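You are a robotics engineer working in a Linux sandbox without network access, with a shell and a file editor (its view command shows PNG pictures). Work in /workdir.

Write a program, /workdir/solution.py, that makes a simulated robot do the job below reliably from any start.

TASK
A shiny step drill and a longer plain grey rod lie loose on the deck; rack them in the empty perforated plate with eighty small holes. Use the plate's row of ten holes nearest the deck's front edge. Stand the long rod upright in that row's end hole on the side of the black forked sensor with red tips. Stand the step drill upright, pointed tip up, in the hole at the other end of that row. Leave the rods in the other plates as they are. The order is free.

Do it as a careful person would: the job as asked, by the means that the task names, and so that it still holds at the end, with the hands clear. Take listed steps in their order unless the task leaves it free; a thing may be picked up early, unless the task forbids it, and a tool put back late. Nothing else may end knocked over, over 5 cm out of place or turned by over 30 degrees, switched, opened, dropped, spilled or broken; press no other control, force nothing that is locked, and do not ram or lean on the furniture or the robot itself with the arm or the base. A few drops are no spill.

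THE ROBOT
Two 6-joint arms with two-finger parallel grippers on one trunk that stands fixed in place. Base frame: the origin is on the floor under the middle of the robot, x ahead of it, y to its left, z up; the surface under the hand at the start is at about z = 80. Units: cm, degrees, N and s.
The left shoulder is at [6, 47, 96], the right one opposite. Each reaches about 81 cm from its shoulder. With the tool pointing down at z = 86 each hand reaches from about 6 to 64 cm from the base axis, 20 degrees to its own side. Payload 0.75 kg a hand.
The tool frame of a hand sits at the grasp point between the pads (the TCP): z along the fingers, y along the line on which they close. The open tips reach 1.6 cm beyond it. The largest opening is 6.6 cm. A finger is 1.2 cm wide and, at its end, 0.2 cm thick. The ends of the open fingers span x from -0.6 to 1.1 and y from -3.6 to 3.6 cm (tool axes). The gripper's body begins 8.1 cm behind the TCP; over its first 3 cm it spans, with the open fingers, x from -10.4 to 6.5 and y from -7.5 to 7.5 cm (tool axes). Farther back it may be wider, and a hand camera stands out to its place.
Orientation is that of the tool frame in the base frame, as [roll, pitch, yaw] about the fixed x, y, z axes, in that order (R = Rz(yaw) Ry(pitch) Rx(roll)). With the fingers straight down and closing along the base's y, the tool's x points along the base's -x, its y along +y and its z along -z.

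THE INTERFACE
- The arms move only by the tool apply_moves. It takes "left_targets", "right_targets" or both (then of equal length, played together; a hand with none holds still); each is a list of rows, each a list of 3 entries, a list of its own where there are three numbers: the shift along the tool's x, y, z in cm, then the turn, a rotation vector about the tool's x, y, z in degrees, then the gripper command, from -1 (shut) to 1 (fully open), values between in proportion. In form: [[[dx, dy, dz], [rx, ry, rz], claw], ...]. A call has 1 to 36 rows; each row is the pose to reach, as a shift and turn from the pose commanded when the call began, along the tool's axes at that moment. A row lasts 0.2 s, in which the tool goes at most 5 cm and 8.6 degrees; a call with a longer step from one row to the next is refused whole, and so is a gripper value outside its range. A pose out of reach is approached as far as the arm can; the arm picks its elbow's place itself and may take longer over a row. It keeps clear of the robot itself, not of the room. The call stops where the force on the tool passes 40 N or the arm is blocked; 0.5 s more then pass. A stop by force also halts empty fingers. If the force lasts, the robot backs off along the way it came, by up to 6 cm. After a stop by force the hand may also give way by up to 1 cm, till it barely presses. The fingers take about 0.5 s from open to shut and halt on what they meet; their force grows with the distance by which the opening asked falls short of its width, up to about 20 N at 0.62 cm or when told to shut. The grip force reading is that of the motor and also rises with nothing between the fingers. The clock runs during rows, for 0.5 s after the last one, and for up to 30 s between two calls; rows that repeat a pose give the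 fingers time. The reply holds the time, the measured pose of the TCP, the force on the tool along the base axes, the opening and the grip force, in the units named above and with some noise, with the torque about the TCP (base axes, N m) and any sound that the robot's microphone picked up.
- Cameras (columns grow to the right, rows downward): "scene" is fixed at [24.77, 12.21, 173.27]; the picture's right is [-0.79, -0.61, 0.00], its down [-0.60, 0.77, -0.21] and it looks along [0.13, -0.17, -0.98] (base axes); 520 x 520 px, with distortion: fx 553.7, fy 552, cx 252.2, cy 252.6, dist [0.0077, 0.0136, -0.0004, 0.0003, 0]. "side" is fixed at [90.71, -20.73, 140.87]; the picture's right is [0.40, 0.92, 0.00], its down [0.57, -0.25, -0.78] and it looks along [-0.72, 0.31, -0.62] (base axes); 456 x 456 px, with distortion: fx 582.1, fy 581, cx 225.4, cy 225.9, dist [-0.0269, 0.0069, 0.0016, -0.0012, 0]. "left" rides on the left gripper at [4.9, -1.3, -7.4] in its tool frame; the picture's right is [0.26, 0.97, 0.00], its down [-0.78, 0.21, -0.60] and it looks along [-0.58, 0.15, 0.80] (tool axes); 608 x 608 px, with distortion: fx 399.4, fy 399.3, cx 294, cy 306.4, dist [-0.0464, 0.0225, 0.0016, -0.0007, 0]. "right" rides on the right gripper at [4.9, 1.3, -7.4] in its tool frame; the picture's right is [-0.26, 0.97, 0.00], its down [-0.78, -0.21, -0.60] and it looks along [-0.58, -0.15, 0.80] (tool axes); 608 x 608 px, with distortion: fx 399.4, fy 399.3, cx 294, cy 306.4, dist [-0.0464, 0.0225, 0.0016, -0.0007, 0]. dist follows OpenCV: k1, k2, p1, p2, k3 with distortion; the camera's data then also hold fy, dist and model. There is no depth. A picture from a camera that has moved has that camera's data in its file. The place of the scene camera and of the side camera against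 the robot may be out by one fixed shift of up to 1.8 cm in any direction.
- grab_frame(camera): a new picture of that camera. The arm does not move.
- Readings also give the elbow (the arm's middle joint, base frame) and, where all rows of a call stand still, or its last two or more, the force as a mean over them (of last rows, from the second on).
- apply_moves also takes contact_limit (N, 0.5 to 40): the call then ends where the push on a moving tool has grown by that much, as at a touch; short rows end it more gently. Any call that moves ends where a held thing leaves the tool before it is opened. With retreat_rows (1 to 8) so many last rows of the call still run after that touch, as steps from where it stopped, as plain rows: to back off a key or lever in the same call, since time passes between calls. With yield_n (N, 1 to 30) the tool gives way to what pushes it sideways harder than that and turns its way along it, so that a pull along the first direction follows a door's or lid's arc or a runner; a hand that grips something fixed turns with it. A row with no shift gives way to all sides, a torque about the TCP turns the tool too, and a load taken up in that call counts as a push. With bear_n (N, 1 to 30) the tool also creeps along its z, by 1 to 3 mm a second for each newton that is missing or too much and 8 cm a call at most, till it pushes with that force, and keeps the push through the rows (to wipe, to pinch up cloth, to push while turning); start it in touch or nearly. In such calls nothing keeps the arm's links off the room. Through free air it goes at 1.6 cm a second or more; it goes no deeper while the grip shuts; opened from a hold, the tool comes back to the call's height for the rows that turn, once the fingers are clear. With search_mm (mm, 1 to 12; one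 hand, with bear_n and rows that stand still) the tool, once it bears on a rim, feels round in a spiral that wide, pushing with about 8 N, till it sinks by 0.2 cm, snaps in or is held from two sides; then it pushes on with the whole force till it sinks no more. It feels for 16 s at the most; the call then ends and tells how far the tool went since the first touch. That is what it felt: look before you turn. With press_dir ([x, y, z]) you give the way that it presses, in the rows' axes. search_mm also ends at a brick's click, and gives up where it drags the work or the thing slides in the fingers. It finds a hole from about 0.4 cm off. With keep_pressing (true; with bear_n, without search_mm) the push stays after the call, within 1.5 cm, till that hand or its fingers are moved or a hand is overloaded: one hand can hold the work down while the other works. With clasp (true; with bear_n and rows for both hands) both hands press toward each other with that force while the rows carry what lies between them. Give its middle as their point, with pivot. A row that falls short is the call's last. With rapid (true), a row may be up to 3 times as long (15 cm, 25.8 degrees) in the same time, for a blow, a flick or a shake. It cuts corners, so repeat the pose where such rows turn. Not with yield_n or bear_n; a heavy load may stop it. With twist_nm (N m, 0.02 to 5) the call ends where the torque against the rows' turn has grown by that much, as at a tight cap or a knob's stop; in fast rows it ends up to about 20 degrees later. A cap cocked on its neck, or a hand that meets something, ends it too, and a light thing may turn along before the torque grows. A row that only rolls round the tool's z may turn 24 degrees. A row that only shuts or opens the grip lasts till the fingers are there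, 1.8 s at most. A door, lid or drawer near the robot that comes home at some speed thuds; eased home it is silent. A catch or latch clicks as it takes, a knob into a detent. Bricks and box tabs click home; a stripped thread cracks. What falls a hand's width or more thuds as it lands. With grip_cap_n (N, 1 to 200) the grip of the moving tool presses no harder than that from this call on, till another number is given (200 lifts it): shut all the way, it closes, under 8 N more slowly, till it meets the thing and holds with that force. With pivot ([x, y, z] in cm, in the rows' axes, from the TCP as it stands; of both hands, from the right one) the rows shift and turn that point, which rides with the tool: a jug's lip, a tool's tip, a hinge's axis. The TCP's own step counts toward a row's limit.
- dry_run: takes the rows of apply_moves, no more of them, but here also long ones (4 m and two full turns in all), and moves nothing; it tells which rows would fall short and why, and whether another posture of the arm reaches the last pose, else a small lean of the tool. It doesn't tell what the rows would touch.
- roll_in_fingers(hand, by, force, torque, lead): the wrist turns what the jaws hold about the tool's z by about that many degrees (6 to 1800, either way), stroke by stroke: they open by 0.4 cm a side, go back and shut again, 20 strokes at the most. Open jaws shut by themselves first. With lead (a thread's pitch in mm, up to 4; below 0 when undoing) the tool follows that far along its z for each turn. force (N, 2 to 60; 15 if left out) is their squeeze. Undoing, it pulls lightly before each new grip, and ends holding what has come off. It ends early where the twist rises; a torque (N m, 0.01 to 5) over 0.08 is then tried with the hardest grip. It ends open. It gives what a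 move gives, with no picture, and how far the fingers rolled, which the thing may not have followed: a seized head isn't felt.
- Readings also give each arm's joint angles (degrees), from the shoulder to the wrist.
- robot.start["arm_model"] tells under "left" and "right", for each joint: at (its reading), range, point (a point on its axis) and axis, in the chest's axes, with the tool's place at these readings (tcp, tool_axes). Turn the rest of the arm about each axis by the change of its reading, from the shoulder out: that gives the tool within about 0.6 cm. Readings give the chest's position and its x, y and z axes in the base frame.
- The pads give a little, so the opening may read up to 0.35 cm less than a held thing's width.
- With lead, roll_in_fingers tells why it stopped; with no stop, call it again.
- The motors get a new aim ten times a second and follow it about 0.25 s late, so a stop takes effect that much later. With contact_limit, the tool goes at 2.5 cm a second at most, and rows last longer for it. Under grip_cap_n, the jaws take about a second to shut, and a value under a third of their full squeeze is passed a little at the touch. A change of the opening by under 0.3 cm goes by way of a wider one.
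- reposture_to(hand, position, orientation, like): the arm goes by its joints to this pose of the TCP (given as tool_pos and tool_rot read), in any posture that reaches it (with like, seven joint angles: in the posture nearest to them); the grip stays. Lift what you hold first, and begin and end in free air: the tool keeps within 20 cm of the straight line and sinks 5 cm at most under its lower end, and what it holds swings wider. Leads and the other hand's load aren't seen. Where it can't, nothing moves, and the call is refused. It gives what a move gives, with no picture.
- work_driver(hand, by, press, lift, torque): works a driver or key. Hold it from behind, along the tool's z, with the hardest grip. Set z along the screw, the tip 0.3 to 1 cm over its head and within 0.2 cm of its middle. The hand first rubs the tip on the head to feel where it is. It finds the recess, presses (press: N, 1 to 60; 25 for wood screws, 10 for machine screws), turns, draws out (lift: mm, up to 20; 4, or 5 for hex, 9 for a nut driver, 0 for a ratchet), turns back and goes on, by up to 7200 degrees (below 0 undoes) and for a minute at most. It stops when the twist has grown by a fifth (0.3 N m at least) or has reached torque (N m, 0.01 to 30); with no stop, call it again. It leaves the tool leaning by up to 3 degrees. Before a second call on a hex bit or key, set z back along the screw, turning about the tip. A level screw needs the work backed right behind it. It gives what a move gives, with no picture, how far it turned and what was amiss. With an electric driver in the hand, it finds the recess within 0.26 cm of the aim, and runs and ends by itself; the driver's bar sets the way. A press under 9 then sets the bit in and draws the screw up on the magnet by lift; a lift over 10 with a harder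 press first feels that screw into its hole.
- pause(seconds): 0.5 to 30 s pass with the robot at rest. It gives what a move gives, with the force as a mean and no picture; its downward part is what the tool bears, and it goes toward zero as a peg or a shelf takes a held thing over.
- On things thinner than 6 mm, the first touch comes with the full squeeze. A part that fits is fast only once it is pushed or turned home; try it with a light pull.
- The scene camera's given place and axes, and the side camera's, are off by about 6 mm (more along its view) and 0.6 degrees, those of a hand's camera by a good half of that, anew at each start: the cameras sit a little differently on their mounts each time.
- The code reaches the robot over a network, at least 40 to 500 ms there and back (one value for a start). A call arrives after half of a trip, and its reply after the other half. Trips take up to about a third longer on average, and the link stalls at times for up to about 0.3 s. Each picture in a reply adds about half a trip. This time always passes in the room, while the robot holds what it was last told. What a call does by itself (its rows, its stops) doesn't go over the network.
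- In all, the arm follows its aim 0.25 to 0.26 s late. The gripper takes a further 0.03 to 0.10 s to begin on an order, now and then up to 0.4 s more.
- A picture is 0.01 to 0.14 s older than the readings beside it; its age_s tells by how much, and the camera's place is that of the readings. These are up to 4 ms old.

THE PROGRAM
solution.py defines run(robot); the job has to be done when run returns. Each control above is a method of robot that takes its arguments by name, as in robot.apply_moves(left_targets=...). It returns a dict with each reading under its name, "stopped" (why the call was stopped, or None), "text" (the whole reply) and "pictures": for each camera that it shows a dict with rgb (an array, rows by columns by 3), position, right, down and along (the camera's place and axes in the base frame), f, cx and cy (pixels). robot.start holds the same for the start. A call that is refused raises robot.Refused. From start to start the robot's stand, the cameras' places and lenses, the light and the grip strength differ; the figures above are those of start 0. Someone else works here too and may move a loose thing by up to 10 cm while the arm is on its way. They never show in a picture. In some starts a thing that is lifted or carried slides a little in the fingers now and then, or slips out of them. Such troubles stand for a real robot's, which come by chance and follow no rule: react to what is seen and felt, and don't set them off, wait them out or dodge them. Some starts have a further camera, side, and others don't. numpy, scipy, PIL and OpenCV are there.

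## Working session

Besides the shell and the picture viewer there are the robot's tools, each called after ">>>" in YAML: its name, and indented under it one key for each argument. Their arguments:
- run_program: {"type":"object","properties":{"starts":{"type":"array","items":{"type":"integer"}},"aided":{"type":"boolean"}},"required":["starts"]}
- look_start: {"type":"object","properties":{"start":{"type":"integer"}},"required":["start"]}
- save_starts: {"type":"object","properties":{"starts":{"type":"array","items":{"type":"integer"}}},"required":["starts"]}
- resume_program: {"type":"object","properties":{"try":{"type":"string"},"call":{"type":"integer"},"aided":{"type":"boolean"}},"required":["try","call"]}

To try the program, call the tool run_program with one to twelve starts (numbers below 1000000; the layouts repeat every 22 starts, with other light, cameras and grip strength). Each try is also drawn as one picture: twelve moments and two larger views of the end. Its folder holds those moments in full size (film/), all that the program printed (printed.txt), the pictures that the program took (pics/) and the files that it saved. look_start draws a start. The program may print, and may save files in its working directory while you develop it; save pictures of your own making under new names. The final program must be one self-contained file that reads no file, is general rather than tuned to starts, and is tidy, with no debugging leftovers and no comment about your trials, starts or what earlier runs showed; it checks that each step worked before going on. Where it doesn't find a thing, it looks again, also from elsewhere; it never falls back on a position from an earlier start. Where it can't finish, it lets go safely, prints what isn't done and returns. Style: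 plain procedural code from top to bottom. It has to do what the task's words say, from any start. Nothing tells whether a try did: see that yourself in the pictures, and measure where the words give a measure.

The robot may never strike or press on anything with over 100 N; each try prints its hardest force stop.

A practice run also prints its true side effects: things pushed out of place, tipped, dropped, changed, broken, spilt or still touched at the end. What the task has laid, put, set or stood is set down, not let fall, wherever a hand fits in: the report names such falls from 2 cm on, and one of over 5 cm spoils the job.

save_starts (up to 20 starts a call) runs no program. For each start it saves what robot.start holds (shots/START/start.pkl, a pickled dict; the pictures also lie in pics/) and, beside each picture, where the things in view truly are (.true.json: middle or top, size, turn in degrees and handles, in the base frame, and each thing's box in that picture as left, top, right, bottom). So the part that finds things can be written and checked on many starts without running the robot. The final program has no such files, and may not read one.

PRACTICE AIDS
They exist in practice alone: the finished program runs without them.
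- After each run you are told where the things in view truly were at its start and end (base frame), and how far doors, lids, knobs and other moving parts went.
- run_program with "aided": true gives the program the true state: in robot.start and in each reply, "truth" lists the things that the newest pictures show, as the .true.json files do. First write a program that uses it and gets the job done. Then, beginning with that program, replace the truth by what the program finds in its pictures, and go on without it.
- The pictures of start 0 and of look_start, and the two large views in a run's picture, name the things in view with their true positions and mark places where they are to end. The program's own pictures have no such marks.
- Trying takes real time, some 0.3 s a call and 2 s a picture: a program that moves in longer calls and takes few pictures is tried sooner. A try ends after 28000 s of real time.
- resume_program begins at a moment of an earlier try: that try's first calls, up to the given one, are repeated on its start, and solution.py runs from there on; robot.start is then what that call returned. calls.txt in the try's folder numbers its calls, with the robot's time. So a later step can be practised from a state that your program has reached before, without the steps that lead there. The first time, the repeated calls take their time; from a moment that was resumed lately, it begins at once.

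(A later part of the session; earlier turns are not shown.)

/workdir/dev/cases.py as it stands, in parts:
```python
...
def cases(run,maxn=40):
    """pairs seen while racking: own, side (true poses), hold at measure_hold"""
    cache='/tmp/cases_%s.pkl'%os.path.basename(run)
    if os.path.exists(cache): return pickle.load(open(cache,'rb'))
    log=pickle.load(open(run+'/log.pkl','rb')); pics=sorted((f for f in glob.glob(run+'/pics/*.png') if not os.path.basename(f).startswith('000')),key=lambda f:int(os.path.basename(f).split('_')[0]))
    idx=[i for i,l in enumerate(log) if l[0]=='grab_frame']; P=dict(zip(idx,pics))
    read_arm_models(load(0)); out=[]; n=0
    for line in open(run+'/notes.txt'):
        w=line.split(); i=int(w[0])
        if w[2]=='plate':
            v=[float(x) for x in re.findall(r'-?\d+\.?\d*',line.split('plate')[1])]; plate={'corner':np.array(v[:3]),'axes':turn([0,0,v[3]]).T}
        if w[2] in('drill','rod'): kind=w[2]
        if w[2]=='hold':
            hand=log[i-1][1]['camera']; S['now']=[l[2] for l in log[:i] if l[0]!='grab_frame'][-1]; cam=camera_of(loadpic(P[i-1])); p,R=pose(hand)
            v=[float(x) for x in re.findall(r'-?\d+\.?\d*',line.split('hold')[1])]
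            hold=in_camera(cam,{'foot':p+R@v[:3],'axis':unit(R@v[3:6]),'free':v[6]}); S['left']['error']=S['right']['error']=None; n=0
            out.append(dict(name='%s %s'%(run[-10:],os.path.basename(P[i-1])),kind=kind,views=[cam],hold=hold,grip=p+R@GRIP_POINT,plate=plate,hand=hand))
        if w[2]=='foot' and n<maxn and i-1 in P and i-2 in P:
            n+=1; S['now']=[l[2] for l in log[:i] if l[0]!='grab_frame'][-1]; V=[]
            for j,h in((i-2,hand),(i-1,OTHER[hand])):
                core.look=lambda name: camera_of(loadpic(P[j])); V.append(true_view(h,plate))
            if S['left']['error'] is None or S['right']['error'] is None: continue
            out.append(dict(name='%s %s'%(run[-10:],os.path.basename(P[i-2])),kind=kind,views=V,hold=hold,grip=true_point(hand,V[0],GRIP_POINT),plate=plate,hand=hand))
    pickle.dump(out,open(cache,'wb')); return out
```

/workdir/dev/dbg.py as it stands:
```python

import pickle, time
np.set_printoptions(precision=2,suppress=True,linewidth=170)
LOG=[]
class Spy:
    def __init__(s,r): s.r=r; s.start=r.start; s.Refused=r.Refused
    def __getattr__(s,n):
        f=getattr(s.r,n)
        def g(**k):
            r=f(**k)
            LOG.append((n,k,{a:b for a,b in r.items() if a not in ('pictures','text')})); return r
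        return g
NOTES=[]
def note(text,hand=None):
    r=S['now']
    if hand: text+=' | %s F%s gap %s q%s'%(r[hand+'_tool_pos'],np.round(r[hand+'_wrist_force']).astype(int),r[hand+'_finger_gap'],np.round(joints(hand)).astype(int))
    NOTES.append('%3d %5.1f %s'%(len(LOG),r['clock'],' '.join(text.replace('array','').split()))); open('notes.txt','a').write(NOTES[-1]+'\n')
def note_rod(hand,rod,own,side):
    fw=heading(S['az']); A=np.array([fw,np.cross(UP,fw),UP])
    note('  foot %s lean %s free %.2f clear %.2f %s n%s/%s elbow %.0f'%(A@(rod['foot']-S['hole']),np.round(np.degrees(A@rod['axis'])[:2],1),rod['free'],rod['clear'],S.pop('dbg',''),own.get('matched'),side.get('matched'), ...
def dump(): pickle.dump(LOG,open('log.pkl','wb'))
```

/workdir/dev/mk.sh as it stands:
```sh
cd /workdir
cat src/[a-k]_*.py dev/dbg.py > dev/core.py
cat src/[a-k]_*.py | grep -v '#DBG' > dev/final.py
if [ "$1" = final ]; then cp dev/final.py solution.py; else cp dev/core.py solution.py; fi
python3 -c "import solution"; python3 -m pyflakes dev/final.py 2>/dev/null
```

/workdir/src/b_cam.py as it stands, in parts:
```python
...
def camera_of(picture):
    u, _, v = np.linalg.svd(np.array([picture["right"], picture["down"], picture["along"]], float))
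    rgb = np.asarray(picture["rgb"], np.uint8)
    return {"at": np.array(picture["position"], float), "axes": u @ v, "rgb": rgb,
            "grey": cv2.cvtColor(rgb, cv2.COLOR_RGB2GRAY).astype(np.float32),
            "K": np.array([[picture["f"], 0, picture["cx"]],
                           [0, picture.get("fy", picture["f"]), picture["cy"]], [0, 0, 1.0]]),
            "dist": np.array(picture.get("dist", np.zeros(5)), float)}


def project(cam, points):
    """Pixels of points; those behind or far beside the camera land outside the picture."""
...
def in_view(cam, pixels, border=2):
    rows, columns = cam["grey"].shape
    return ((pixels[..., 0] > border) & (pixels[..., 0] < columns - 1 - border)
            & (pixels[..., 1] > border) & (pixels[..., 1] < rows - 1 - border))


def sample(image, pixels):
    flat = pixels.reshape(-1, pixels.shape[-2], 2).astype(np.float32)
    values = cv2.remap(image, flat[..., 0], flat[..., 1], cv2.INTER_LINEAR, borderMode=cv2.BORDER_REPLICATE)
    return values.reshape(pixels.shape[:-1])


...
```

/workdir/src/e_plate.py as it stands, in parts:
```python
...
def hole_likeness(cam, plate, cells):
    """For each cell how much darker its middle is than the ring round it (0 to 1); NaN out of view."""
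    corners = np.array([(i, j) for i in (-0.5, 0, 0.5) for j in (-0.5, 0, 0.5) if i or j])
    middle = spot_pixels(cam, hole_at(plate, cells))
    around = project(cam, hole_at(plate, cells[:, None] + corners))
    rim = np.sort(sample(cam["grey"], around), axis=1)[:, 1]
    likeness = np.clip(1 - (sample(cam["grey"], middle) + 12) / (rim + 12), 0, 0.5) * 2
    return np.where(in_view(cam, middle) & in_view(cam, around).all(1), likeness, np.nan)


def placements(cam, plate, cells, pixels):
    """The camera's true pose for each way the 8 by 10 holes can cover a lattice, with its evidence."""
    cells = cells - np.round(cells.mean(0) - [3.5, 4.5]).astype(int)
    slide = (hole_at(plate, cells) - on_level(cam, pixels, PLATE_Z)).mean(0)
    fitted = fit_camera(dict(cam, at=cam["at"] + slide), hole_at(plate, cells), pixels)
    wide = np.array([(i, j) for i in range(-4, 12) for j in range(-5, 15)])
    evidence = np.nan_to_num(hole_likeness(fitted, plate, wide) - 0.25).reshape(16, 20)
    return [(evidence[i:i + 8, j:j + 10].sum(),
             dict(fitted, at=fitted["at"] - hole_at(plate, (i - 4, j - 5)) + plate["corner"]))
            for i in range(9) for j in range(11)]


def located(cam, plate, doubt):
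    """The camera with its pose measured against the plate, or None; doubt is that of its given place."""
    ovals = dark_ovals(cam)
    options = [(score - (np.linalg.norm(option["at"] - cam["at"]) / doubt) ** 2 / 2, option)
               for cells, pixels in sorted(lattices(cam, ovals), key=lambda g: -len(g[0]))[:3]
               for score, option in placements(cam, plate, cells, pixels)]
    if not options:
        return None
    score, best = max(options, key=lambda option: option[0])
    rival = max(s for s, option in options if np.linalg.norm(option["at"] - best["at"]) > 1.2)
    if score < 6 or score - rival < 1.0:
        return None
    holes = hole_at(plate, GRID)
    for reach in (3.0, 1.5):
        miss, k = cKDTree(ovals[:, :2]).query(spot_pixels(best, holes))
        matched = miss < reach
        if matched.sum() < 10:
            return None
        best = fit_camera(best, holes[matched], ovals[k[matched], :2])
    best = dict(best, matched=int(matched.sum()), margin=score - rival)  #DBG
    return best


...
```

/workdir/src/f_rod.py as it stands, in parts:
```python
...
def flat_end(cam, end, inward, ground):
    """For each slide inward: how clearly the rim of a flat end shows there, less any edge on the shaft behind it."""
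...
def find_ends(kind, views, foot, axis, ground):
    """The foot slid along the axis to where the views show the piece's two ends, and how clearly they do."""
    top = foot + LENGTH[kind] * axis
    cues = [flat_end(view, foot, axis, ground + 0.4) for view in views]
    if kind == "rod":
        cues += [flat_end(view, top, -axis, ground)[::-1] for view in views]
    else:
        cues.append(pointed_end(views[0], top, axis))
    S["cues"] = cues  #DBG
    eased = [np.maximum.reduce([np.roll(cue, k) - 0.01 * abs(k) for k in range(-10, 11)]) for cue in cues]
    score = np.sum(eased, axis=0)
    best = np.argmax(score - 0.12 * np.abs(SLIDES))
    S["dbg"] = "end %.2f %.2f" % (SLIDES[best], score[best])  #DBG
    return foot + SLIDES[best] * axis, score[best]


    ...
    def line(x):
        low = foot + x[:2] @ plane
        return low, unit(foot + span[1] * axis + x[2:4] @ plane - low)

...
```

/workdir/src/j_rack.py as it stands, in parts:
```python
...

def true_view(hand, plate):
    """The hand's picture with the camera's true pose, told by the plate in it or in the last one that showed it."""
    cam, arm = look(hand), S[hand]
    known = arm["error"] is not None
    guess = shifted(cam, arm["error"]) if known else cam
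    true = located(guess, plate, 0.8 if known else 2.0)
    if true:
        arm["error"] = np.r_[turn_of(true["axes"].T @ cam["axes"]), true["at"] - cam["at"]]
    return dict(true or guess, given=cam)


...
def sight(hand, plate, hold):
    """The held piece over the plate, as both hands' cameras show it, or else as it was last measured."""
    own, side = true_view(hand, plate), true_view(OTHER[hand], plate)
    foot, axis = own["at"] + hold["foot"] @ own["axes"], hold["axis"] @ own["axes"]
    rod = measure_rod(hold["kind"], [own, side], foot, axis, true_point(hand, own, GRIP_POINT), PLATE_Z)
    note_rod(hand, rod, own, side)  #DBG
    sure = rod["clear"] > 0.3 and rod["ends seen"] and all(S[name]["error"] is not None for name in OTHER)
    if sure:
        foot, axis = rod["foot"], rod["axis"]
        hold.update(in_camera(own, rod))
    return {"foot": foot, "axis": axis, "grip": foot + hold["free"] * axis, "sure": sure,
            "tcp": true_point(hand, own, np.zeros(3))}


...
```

View /tmp/m.png

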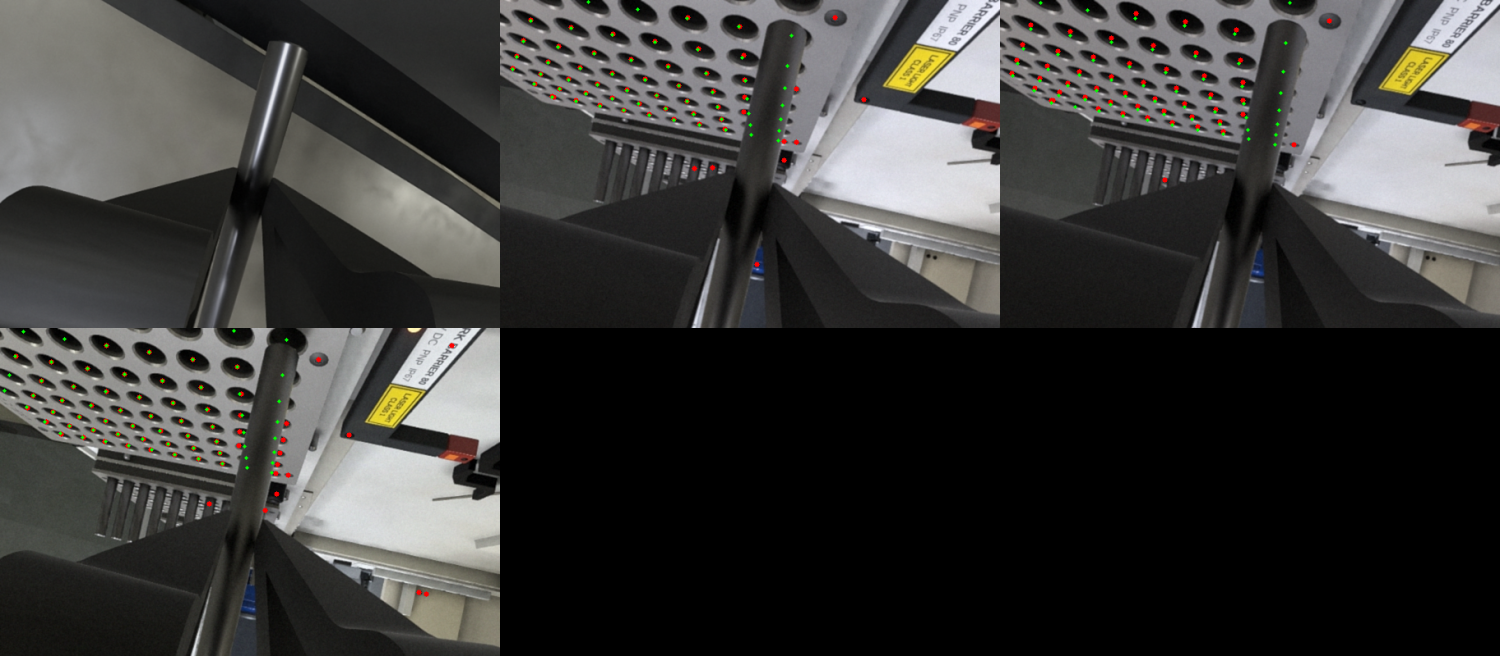

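```bash
cd /workdir && python3 - <<'EOF'
def sub(f,a,b):
    s=open(f).read(); assert a in s,(f,a); open(f,'w').write(s.replace(a,b))
sub('src/e_plate.py','''    """For each cell how much darker its middle is than the ring round it (0 to 1); NaN out of view."""''','''    """For each cell how much darker its middle is than the ring round it (0 to 1); NaN where it can't be seen."""''')
sub('src/e_plate.py','''    return np.where(in_view(cam, middle) & in_view(cam, around).all(1), likeness, np.nan)''','''    seen = in_view(cam, around).all(1) & (sample(cam["covered"], around).sum(1) < 1.5)
    return np.where(seen, likeness, np.nan)''')
sub('src/e_plate.py','hole_likeness(fitted, plate, wide) - 0.25)','hole_likeness(fitted, plate, wide) - 0.4)')
sub('src/e_plate.py','if score < 6 or','if score < 4 or')
sub('src/b_cam.py','''    return {"at": np.array(picture["position"], float), "axes": u @ v, "rgb": rgb,
            "grey": cv2.cvtColor(rgb, cv2.COLOR_RGB2GRAY).astype(np.float32),''','''    grey = cv2.cvtColor(rgb, cv2.COLOR_RGB2GRAY).astype(np.float32)
    return {"at": np.array(picture["position"], float), "axes": u @ v,
            "rgb": rgb, "grey": grey, "covered": np.zeros_like(grey),''')
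sub('src/j_rack.py','''def true_view(hand, plate):''','''def true_view(hand, plate, hold=None):''')
sub('src/j_rack.py','''    known = arm["error"] is not None
''','''    if hold:
        ends = project(cam, cam["at"] + (hold["foot"] + np.outer([0.5, 8], hold["axis"])) @ cam["axes"])
        cv2.line(cam["covered"], *map(tuple, ends.astype(int).tolist()), 1, 54)
    known = arm["error"] is not None
''')
sub('src/j_rack.py','0.8 if known else 2.0','0.5 if known else 2.0')
sub('src/j_rack.py','own, side = true_view(hand, plate), true_view','own, side = true_view(hand, plate, hold), true_view')
sub('src/f_rod.py','''    cues = [flat_end(view, foot, axis, ground + 0.4) for view in views]
''','''    cues = [flat_end(view, foot, axis, ground + 0.4) for view in views if foot[2] > ground + 0.9]
''')
sub('dev/cases.py',"V.append(true_view(h,plate))","V.append(true_view(h,plate,hold if h==hand else None))")
sub('dev/dbg.py',"n%s/%s elbow","n%s/%s m%.0f/%.0f elbow")
sub('dev/dbg.py',"side.get('matched'),","side.get('matched'),own.get('margin',-1),side.get('margin',-1),")
EOF
sh dev/mk.sh; rm -f /tmp/cases_*; cd dev; cat > t25.py <<'EOF'
from cases import *
for run in sys.argv[1:]:
  o=run[-10:]
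  for c in cases(run):
    if len(c['views'])<2: o+='\n  '+c['kind']; continue
    v,w=c['views']; o+=' %.1f/%.0f'%(v.get('margin',-1),w.get('margin',-1))
    if o.split('\n')[-1].count('/')<3: o+='(%s)'%np.round(v['at']-v['given']['at'],1)
  print(o)
EOF
python3 t25.py ../runs/013_start? ../runs/012_start[02] | cut -c1-220
```

```text
013_start0
  drill 2.0/5([-1.5  0.1 -0.4]) 8.0/10([-1.4  0.2 -0.3]) 7.4/10 7.1/10 7.1/10 7.4/10 6.9/10 6.7/10 7.5/10
  rod
013_start1
  drill 1.5/6([ 2.   0.2 -0.1]) 7.1/12([ 2.   0.1 -0.2]) 7.5/12 7.4/12 7.5/12 7.5/12 7.9/12 7.8/11 7.9/12 8.0/12 7.8/12 7.8/12 7.9/12 7.8/11 7.6/12 7.7/11
  rod
  rod 1.0/3([ 0.9 -0.3 -0. ]) 7.3/9([ 0.9 -0.3 -0.1]) 7.4/9 6.4/9 6.4/9 6.4/9 6.2/9 6.3/9
013_start3
  drill 2.6/6([-0.4 -0.2  0.2]) 7.9/11([-0.3 -0.2  0.3]) 7.9/11 8.1/11 7.7/12 8.1/11 7.7/12 7.4/11 8.2/11 7.6/12 7.7/11 7.9/11 7.8/11 7.9/11 7.6/11 8.1/11 7.6/11
  rod 2.3/5([-1.8 -1.2 -0.6]) 6.5/11([-1.7 -1.2 -0.5]) 6.9/11 6.8/11 6.8/11 6.9/11 6.2/11 6.3/11 6.4/11 6.4/11 6.6/11
013_start4
  drill 2.5/6([-0.1 -0.6 -0.9]) 7.6/12([-0.  -0.5 -0.9]) 7.0/11 7.5/12 7.5/12 7.7/11 7.6/12 8.1/11 7.6/12 7.6/12 7.7/12 7.5/12 7.7/11 7.4/11 6.9/12 7.4/11 8.0/12 7.5/11 6.7/11 7.2/11 7.9/11 7.8/11 7.9/12 7.6/11
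  rod 2.1/5([-1.1 -0.6  0. ]) 7.0/10([-0.9 -0.6  0.2]) 6.7/11 6.7/11 6.4/10 6.4/11 6.3/11 6.4/11
013_start5
  drill 2.0/5([ 1.4 -0.8 -0.2]) 7.5/11([ 1.4 -0.8 -0.3]) 7.5/10 7.3/10 6.9/11 7.0/11 8.0/10 7.8/11 7.6/11 7.2/10
  rod 2.2/5([-1.2 -0.5 -0.2]) 7.0/11([-1.  -0.4 -0.1]) 7.2/11 6.7/11 7.4/11 6.4/11 6.7/10 6.7/11 6.7/11 6.7/11 6.7/10 6.6/10
013_start6
  drill 2.2/3([-0.8 -0.4 -0.2]) 6.7/10([-0.8 -0.5 -0.2]) 7.6/10 7.7/10 7.9/10 7.4/10 7.6/10 7.4/10 7.9/10 7.9/10 7.9/10
  rod 2.0/5([-0.7 -1.3  0. ]) 6.1/11([-0.7 -1.3  0.1]) 6.5/10 6.2/11 6.1/11 6.6/11 6.2/11 6.4/11 6.4/10 6.8/11 6.1/11 6.0/10 6.0/10 5.8/11 6.0/11 5.7/11
012_start0
  drill 2.0/5([-1.4  0.1 -0.4]) 7.8/10([-1.4  0.1 -0.3]) 7.4/10 7.7/10 7.0/10 7.0/10
  rod 2.0/5([-1.  -1.9  0.6]) 6.6/11([-1.  -1.8  0.5]) 6.5/11 6.4/11 7.0/10 6.5/10
012_start2
  drill 2.3/5([-0.3 -0.1 -0.6]) 7.9/10([-0.2  0.  -0.5]) 7.3/10 8.0/10 7.5/10 7.9/10 7.4/10 7.4/11
  rod 2.7/5([-2.1 -1.   0.5]) 5.9/11([-1.8 -0.9  0.5]) 6.6/11 7.2/11 6.8/11 6.6/11 6.8/11 6.3/11 6.3/11
```

```bash
cd /workdir; ls; ls src dev; wc -l src/*; cat dev/mk.sh
```

```text
dev
pics
runs
shots
solution.py
src
start0
dev:
base.py
brief.py
calls.py
cases.py
core.py
dbg.py
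final.py
lib.py
m1.png
m2.png
mk.sh
mont.py
p1.py
p2.py
p3.py
p4.py
plate0.py
summ.py
t1.py
t10.py
t11.py
t12.py
t13.py
t14.py
t15.py
t16.py
t17.py
t18.py
t19.py
t2.py
t20.py
t21.py
t22.py
t23.py
t24.py
t25.py
t3.py
t4.py
t5.py
t6.py
t7.py
t8.py
t9.py

src:
a_head.py
b_cam.py
c_deck.py
d_arm.py
e_plate.py
f_rod.py
g_plan.py
h_find.py
i_pick.py
j_rack.py
k_job.py
   59 src/a_head.py
   53 src/b_cam.py
   74 src/c_deck.py
  122 src/d_arm.py
  152 src/e_plate.py
  130 src/f_rod.py
   74 src/g_plan.py
   77 src/h_find.py
  102 src/i_pick.py
  143 src/j_rack.py
   49 src/k_job.py
 1035 total
cd /workdir
cat src/[a-k]_*.py dev/dbg.py > dev/core.py
cat src/[a-k]_*.py | grep -v '#DBG' > dev/final.py
if [ "$1" = final ]; then cp dev/final.py solution.py; else cp dev/core.py solution.py; fi
python3 -c "import solution"; python3 -m pyflakes dev/final.py 2>/dev/null
```

```bash
cd /workdir; cat src/a_head.py src/b_cam.py src/c_deck.py src/d_arm.py
```

```text
"""Rack the step drill and the long rod in the end holes of the empty plate's front row."""
from itertools import product

import cv2
import numpy as np
from scipy.optimize import least_squares
from scipy.spatial import cKDTree
from scipy.spatial.transform import Rotation

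UP = np.array([0.0, 0.0, 1.0])
OTHER = {"left": "right", "right": "left"}
SIDE = {"left": 1, "right": -1}

DECK_Z = 80.0
PLATE_Z = 89.0
GUARD_Z = 95.2
HOLE_DEPTH = 2.5
PITCH = np.array([1.74, 1.72])
RADIUS = 0.545
LENGTH = {"drill": 8.2, "rod": 11.8}
FOOT_TO_GRIP = {"drill": 4.9, "rod": 5.2}

PICK_LEAN = 30
TIP = 4.5
APPROACHES = {"left": (-12, -6, -18, 0, -24, -30, 10), "right": (-24, -21, -18, -15, -12, -8)}
GRIP_POINT = np.array([0.2, 0.0, 1.1])
LENS = {"left": np.array([4.9, -1.3, -7.4]), "right": np.array([4.9, 1.3, -7.4])}

S = {}


# ---------------------------------------------------------------- geometry

def unit(v):
    v = np.asarray(v, float)
    return v / np.linalg.norm(v, axis=-1, keepdims=True)


def turn(rotvec):
    return Rotation.from_rotvec(rotvec, degrees=True).as_matrix()


def turn_of(matrix):
    return Rotation.from_matrix(matrix).as_rotvec(degrees=True)


def heading(degrees):
    return np.array([np.cos(np.radians(degrees)), np.sin(np.radians(degrees)), 0.0])


def bearing(v):
    return float(np.degrees(np.arctan2(v[1], v[0])))


def leaning(azimuth, lean):
    """Tool axes: the fingers lean from straight down toward the azimuth, camera underneath."""
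    return turn([0, 0, azimuth]) @ turn([0, 180 - lean, 0])


# ---------------------------------------------------------------- cameras

def camera_of(picture):
    u, _, v = np.linalg.svd(np.array([picture["right"], picture["down"], picture["along"]], float))
    rgb = np.asarray(picture["rgb"], np.uint8)
    grey = cv2.cvtColor(rgb, cv2.COLOR_RGB2GRAY).astype(np.float32)
    return {"at": np.array(picture["position"], float), "axes": u @ v,
            "rgb": rgb, "grey": grey, "covered": np.zeros_like(grey),
            "K": np.array([[picture["f"], 0, picture["cx"]],
                           [0, picture.get("fy", picture["f"]), picture["cy"]], [0, 0, 1.0]]),
            "dist": np.array(picture.get("dist", np.zeros(5)), float)}


def project(cam, points):
    """Pixels of points; those behind or far beside the camera land outside the picture."""
    c = (np.asarray(points, float) - cam["at"]) @ cam["axes"].T
    depth = np.maximum(c[..., 2], 1e-3)
    x, y = np.clip(c[..., 0] / depth, -1.3, 1.3), np.clip(c[..., 1] / depth, -1.3, 1.3)
    k1, k2, p1, p2, k3 = cam["dist"]
    r = x * x + y * y
    g = 1 + r * (k1 + r * (k2 + r * k3))
    K = cam["K"]
    return np.stack([K[0, 0] * (x * g + 2 * p1 * x * y + p2 * (r + 2 * x * x)) + K[0, 2],
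                     K[1, 1] * (y * g + p1 * (r + 2 * y * y) + 2 * p2 * x * y) + K[1, 2]], -1)


def rays(cam, pixels):
    flat = cv2.undistortPoints(np.asarray(pixels, float).reshape(-1, 1, 2), cam["K"], cam["dist"]).reshape(-1, 2)
    return unit(np.c_[flat, np.ones(len(flat))] @ cam["axes"])


def on_level(cam, pixels, z):
    d = rays(cam, pixels)
    return cam["at"] + d * ((z - cam["at"][2]) / np.minimum(d[:, 2], -1e-3))[:, None]


def in_view(cam, pixels, border=2):
    rows, columns = cam["grey"].shape
    return ((pixels[..., 0] > border) & (pixels[..., 0] < columns - 1 - border)
            & (pixels[..., 1] > border) & (pixels[..., 1] < rows - 1 - border))


def sample(image, pixels):
    flat = pixels.reshape(-1, pixels.shape[-2], 2).astype(np.float32)
    values = cv2.remap(image, flat[..., 0], flat[..., 1], cv2.INTER_LINEAR, borderMode=cv2.BORDER_REPLICATE)
    return values.reshape(pixels.shape[:-1])


def shifted(cam, change):
    """The camera turned by change[:3] (degrees, base axes) and moved by change[3:]."""
    return dict(cam, at=cam["at"] + change[3:6], axes=cam["axes"] @ turn(change[:3]).T)


# ---------------------------------------------------------------- things lying on the deck

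def deck_patch(cam, origin, along, a, b):
    """Log brightness of the level of a lying rod's axis, on a grid along and across a direction."""
    points = origin + a[:, None, None] * along + b[None, :, None] * np.cross(UP, along)
    pixels = project(cam, points)
    return np.log(sample(cam["grey"], pixels) + 10), in_view(cam, pixels)


def measure_bar(cam, middle, along, length):
    """Ends, direction and flutes of a bar on the deck, or None if it isn't a whole, free bar."""
    step = 0.05
    a, b = np.arange(-length / 2 - 1.6, length / 2 + 1.6, step), np.arange(-1.8, 1.81, step)
    blur = max(1.0, 0.7 * np.linalg.norm(cam["at"] - middle) / cam["K"][0, 0] / step)
    for _ in range(3):
        patch, seen = deck_patch(cam, middle, along, a, b)
        patch = cv2.GaussianBlur(patch, (0, 0), blur)
        across, lengthwise = np.abs(np.gradient(patch, axis=1)) / step, np.abs(np.gradient(patch, axis=0)) / step
        busy = cv2.blur(across, (int(2 * RADIUS / step) + 3, 1))
        body = np.abs(a) < length / 2 - 0.5
        centres = b[np.argmax(busy[body] * (np.abs(b) < 0.9), axis=1)]
        slope, offset = np.polyfit(a[body], centres, 1)
        middle = middle + offset * np.cross(UP, along)
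        along = unit(along + slope * np.cross(UP, along))
    core = np.abs(b) < 0.4
    profile = across[:, core].mean(1)
    level = np.median(profile[body])
    inside = np.flatnonzero(profile > 0.35 * level)
    runs = np.split(inside, np.flatnonzero(np.diff(inside) > 0.5 / step) + 1)
    run_ = max(runs, key=len)
    if len(run_) < 4 / step or run_[0] < 0.6 / step or run_[-1] > len(a) - 0.6 / step:
        return None
    first, last = run_[0], run_[-1]
    near = slice(first - 10, last + 11)
    if not seen[near][:, np.abs(b) < 1.0].all():
        return None
    flanks = [np.median(patch[near][:, side * b > 1.2]) for side in (-1, 1)]
    calm = np.median(across[near][:, np.abs(b) > 1.2])
    if np.ptp(flanks) > 0.6 or level < max(0.35, 3.5 * calm):
        return None
    for beyond in (patch[first - 11:first - 7].mean(0), patch[last + 8:last + 12].mean(0)):
        if abs(beyond[core].mean() - np.mean(flanks)) > 0.6 and np.ptp(beyond) > 0.6:
            return None
    n = int(2.4 / step)
    flutes = [lengthwise[first + 8:first + 8 + n, core].mean(), lengthwise[last - 8 - n:last - 8, core].mean()]
    sign = 1 if flutes[0] > flutes[1] else -1
    return {"middle": middle + along * (a[first] + a[last]) / 2, "to_foot": sign * along,
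            "length": a[last] - a[first], "flutes": max(flutes) / (min(flutes) + 0.03), "contrast": level / calm}


def bars_on_deck(cam):
    step = 0.1
    xs, ys = np.arange(16, 52, step), np.arange(-50, 50, step)
    origin = np.array([0, 0, DECK_Z + RADIUS])
    patch, seen = deck_patch(cam, origin, heading(0), xs, ys)
    patch = cv2.GaussianBlur(patch, (0, 0), 0.7)
    ground = cv2.medianBlur(np.clip((patch - 2) * 70, 0, 255).astype(np.uint8), 41) / 70 + 2
    bars = []
    for contrast in (0.3, 0.2, 0.45, 0.13):
        mask = ((np.abs(patch - ground) > contrast) & seen).astype(np.uint8)
        mask = cv2.morphologyEx(mask, cv2.MORPH_CLOSE, cv2.getStructuringElement(cv2.MORPH_ELLIPSE, (7, 7)))
        for outline in cv2.findContours(mask, cv2.RETR_LIST, cv2.CHAIN_APPROX_SIMPLE)[0]:
            (column, row), (w, h), angle = cv2.minAreaRect(outline)
            if not (6.0 < max(w, h) * step < 14.5 and 0.5 < min(w, h) * step < 2.6):
                continue
            middle = origin + [xs[0] + row * step, ys[0] + column * step, 0]
            if any(np.linalg.norm(middle - bar["middle"]) < 1.0 for bar in bars):
                continue
            bar = measure_bar(cam, middle, heading(90 - angle if w > h else -angle), max(w, h) * step)
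            if bar:
                bars.append(bar)
    return bars


# ---------------------------------------------------------------- arms

JOINTS = [0, 1, 3, 4, 5, 6]
SLACK = np.array([0.5, 2.6, 1.2, 0.9, 0.9, 1.0])


def read_arm_models(start):
    chest = np.array(start["chest position"], float)
    for hand in OTHER:
        m = start["arm_model"][hand]
        u, _, v = np.linalg.svd(np.array(m["tool_axes"], float).T)
        S[hand] = {"at": np.array(m["at"], float)[JOINTS], "range": np.array(m["range"], float)[JOINTS],
                   "point": np.array(m["point"], float)[JOINTS] + chest, "axis": unit(np.array(m["axis"])[JOINTS]),
                   "tcp": np.array(m["tcp"], float) + chest, "tool": u @ v, "claw": 1.0, "error": None}


def forward(hand, q):
    """Tool place, tool axes and the tool's motion (cm, degrees) for a degree of each joint."""
    arm = S[hand]
    R, t, points, axes = np.eye(3), np.zeros(3), [], []
    for step, point, axis in zip(turn((q - arm["at"])[:, None] * arm["axis"]), arm["point"], arm["axis"]):
        points.append(R @ point + t)
        axes.append(R @ axis)
        t, R = t + R @ (point - step @ point), R @ step
    p = R @ arm["tcp"] + t
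    return p, R @ arm["tool"], np.c_[np.radians(np.cross(axes, p - np.array(points))), axes].T


def inverse(hand, p, R, seed=None):
    """Joint angles with the elbow and wrist bent the usual way, or None if there are none."""
    low, high = S[hand]["range"].T + [[4], [-4]]
    low[2], low[4] = 22, 12
    weight = np.array([1, 1, 1, 0.3, 0.3, 0.3])
    for start in ([seed] if seed is not None else []) + [[45, 25, 75, 0, 60, roll] for roll in (0, -110, 110)]:
        q = np.clip(np.array(start, float), low, high)
        for _ in range(40):
            here, axes, J = forward(hand, q)
            miss, J = weight * np.r_[p - here, turn_of(R @ axes.T)], weight[:, None] * J
            if np.linalg.norm(miss) < 0.01:
                return q
            step = np.linalg.solve(J.T @ J + 2e-4 * np.eye(6), J.T @ miss)
            q = np.clip(q + step * min(1, 30 / np.abs(step).max()), low, high)
    return None


def pose(hand):
    now = S["now"]
    return (np.array(now[hand + "_tool_pos"], float),
            Rotation.from_euler("xyz", now[hand + "_tool_rot"], degrees=True).as_matrix())


def joints(hand):
    return np.array(S["now"][hand + "_joint angles"], float)[JOINTS]


def gap(hand):
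    return float(S["now"][hand + "_finger_gap"])


def look(name):
    return camera_of(S["robot"].grab_frame(camera=name)["pictures"][name])


def play(hand, steps, **options):
    """One call through (shift, turn) pairs in base axes, counted from the present command."""
    R = pose(hand)[1]
    rows = [[(R.T @ shift).tolist(), (R.T @ rotvec).tolist(), S[hand]["claw"]] for shift, rotvec in steps]
    try:
        S["now"] = S["robot"].apply_moves(**{hand + "_targets": rows}, **options)
    except S["robot"].Refused as refusal:
        print("A move was refused:", refusal)
        return False
    if S["now"]["stopped"] and "contact_limit" not in options: note("STOP " + S["now"]["stopped"][:150], hand)  #DBG
    return S["now"]["stopped"] is None


def nudge(hand, shift, rotvec=(0, 0, 0), speed=2.0, **options):
    shift, rotvec = np.array(shift, float), np.array(rotvec, float)
    n = int(np.clip(np.ceil(max(np.linalg.norm(shift) / speed, np.linalg.norm(rotvec) / 5)), 1, 35))
    return play(hand, [(shift * k / n, rotvec * k / n) for k in [*range(1, n + 1), n]], **options)


def set_claw(hand, opening):
    claw = float(np.clip(opening / 3.3 - 1, -1, 1))
    if claw != S[hand]["claw"]:
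        S[hand]["claw"] = claw
        play(hand, [(np.zeros(3), np.zeros(3))] * 4)


def travel(hand, p, R, speed=2.5):
    """Straight to a pose, the wrist turning as its joints run evenly; tells whether it got there."""
    q0 = joints(hand)
    q1 = inverse(hand, p, R, q0)
    if q1 is None:
        return False
    p0 = pose(hand)[0]
    n = int(np.ceil(max(np.linalg.norm(p - p0) / speed, np.linalg.norm(q1 - q0) / 6.5, 2)))
    places = [p0 + (p - p0) * k / n for k in range(n + 1)]
    axes = [forward(hand, q0 + (q1 - q0) * k / n)[1] for k in range(n + 1)]
    for first in range(0, n, 18):
        steps = [(places[k] - places[first], turn_of(axes[k] @ axes[first].T))
                 for k in range(first + 1, min(first + 18, n) + 1)]
        if not play(hand, fine_enough(steps)):
            return False
    here, now = pose(hand)
    miss, twist = p - here, turn_of(R @ now.T)
    if np.linalg.norm(miss) > 1.0 or np.linalg.norm(twist) > 3:
        nudge(hand, 0.7 * miss, 0.7 * twist)
    return np.linalg.norm(p - pose(hand)[0]) < 2.0


def fine_enough(steps):
    """The same way with a row put in wherever one would be too long."""
    rows, last = [], (np.zeros(3), np.zeros(3))
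    for shift, rotvec in steps:
        if np.linalg.norm(turn_of(turn(rotvec) @ turn(last[1]).T)) > 8.3:
            rows.append(((shift + last[0]) / 2, (rotvec + last[1]) / 2))
        last = (shift, rotvec)
        rows.append(last)
    return rows
```

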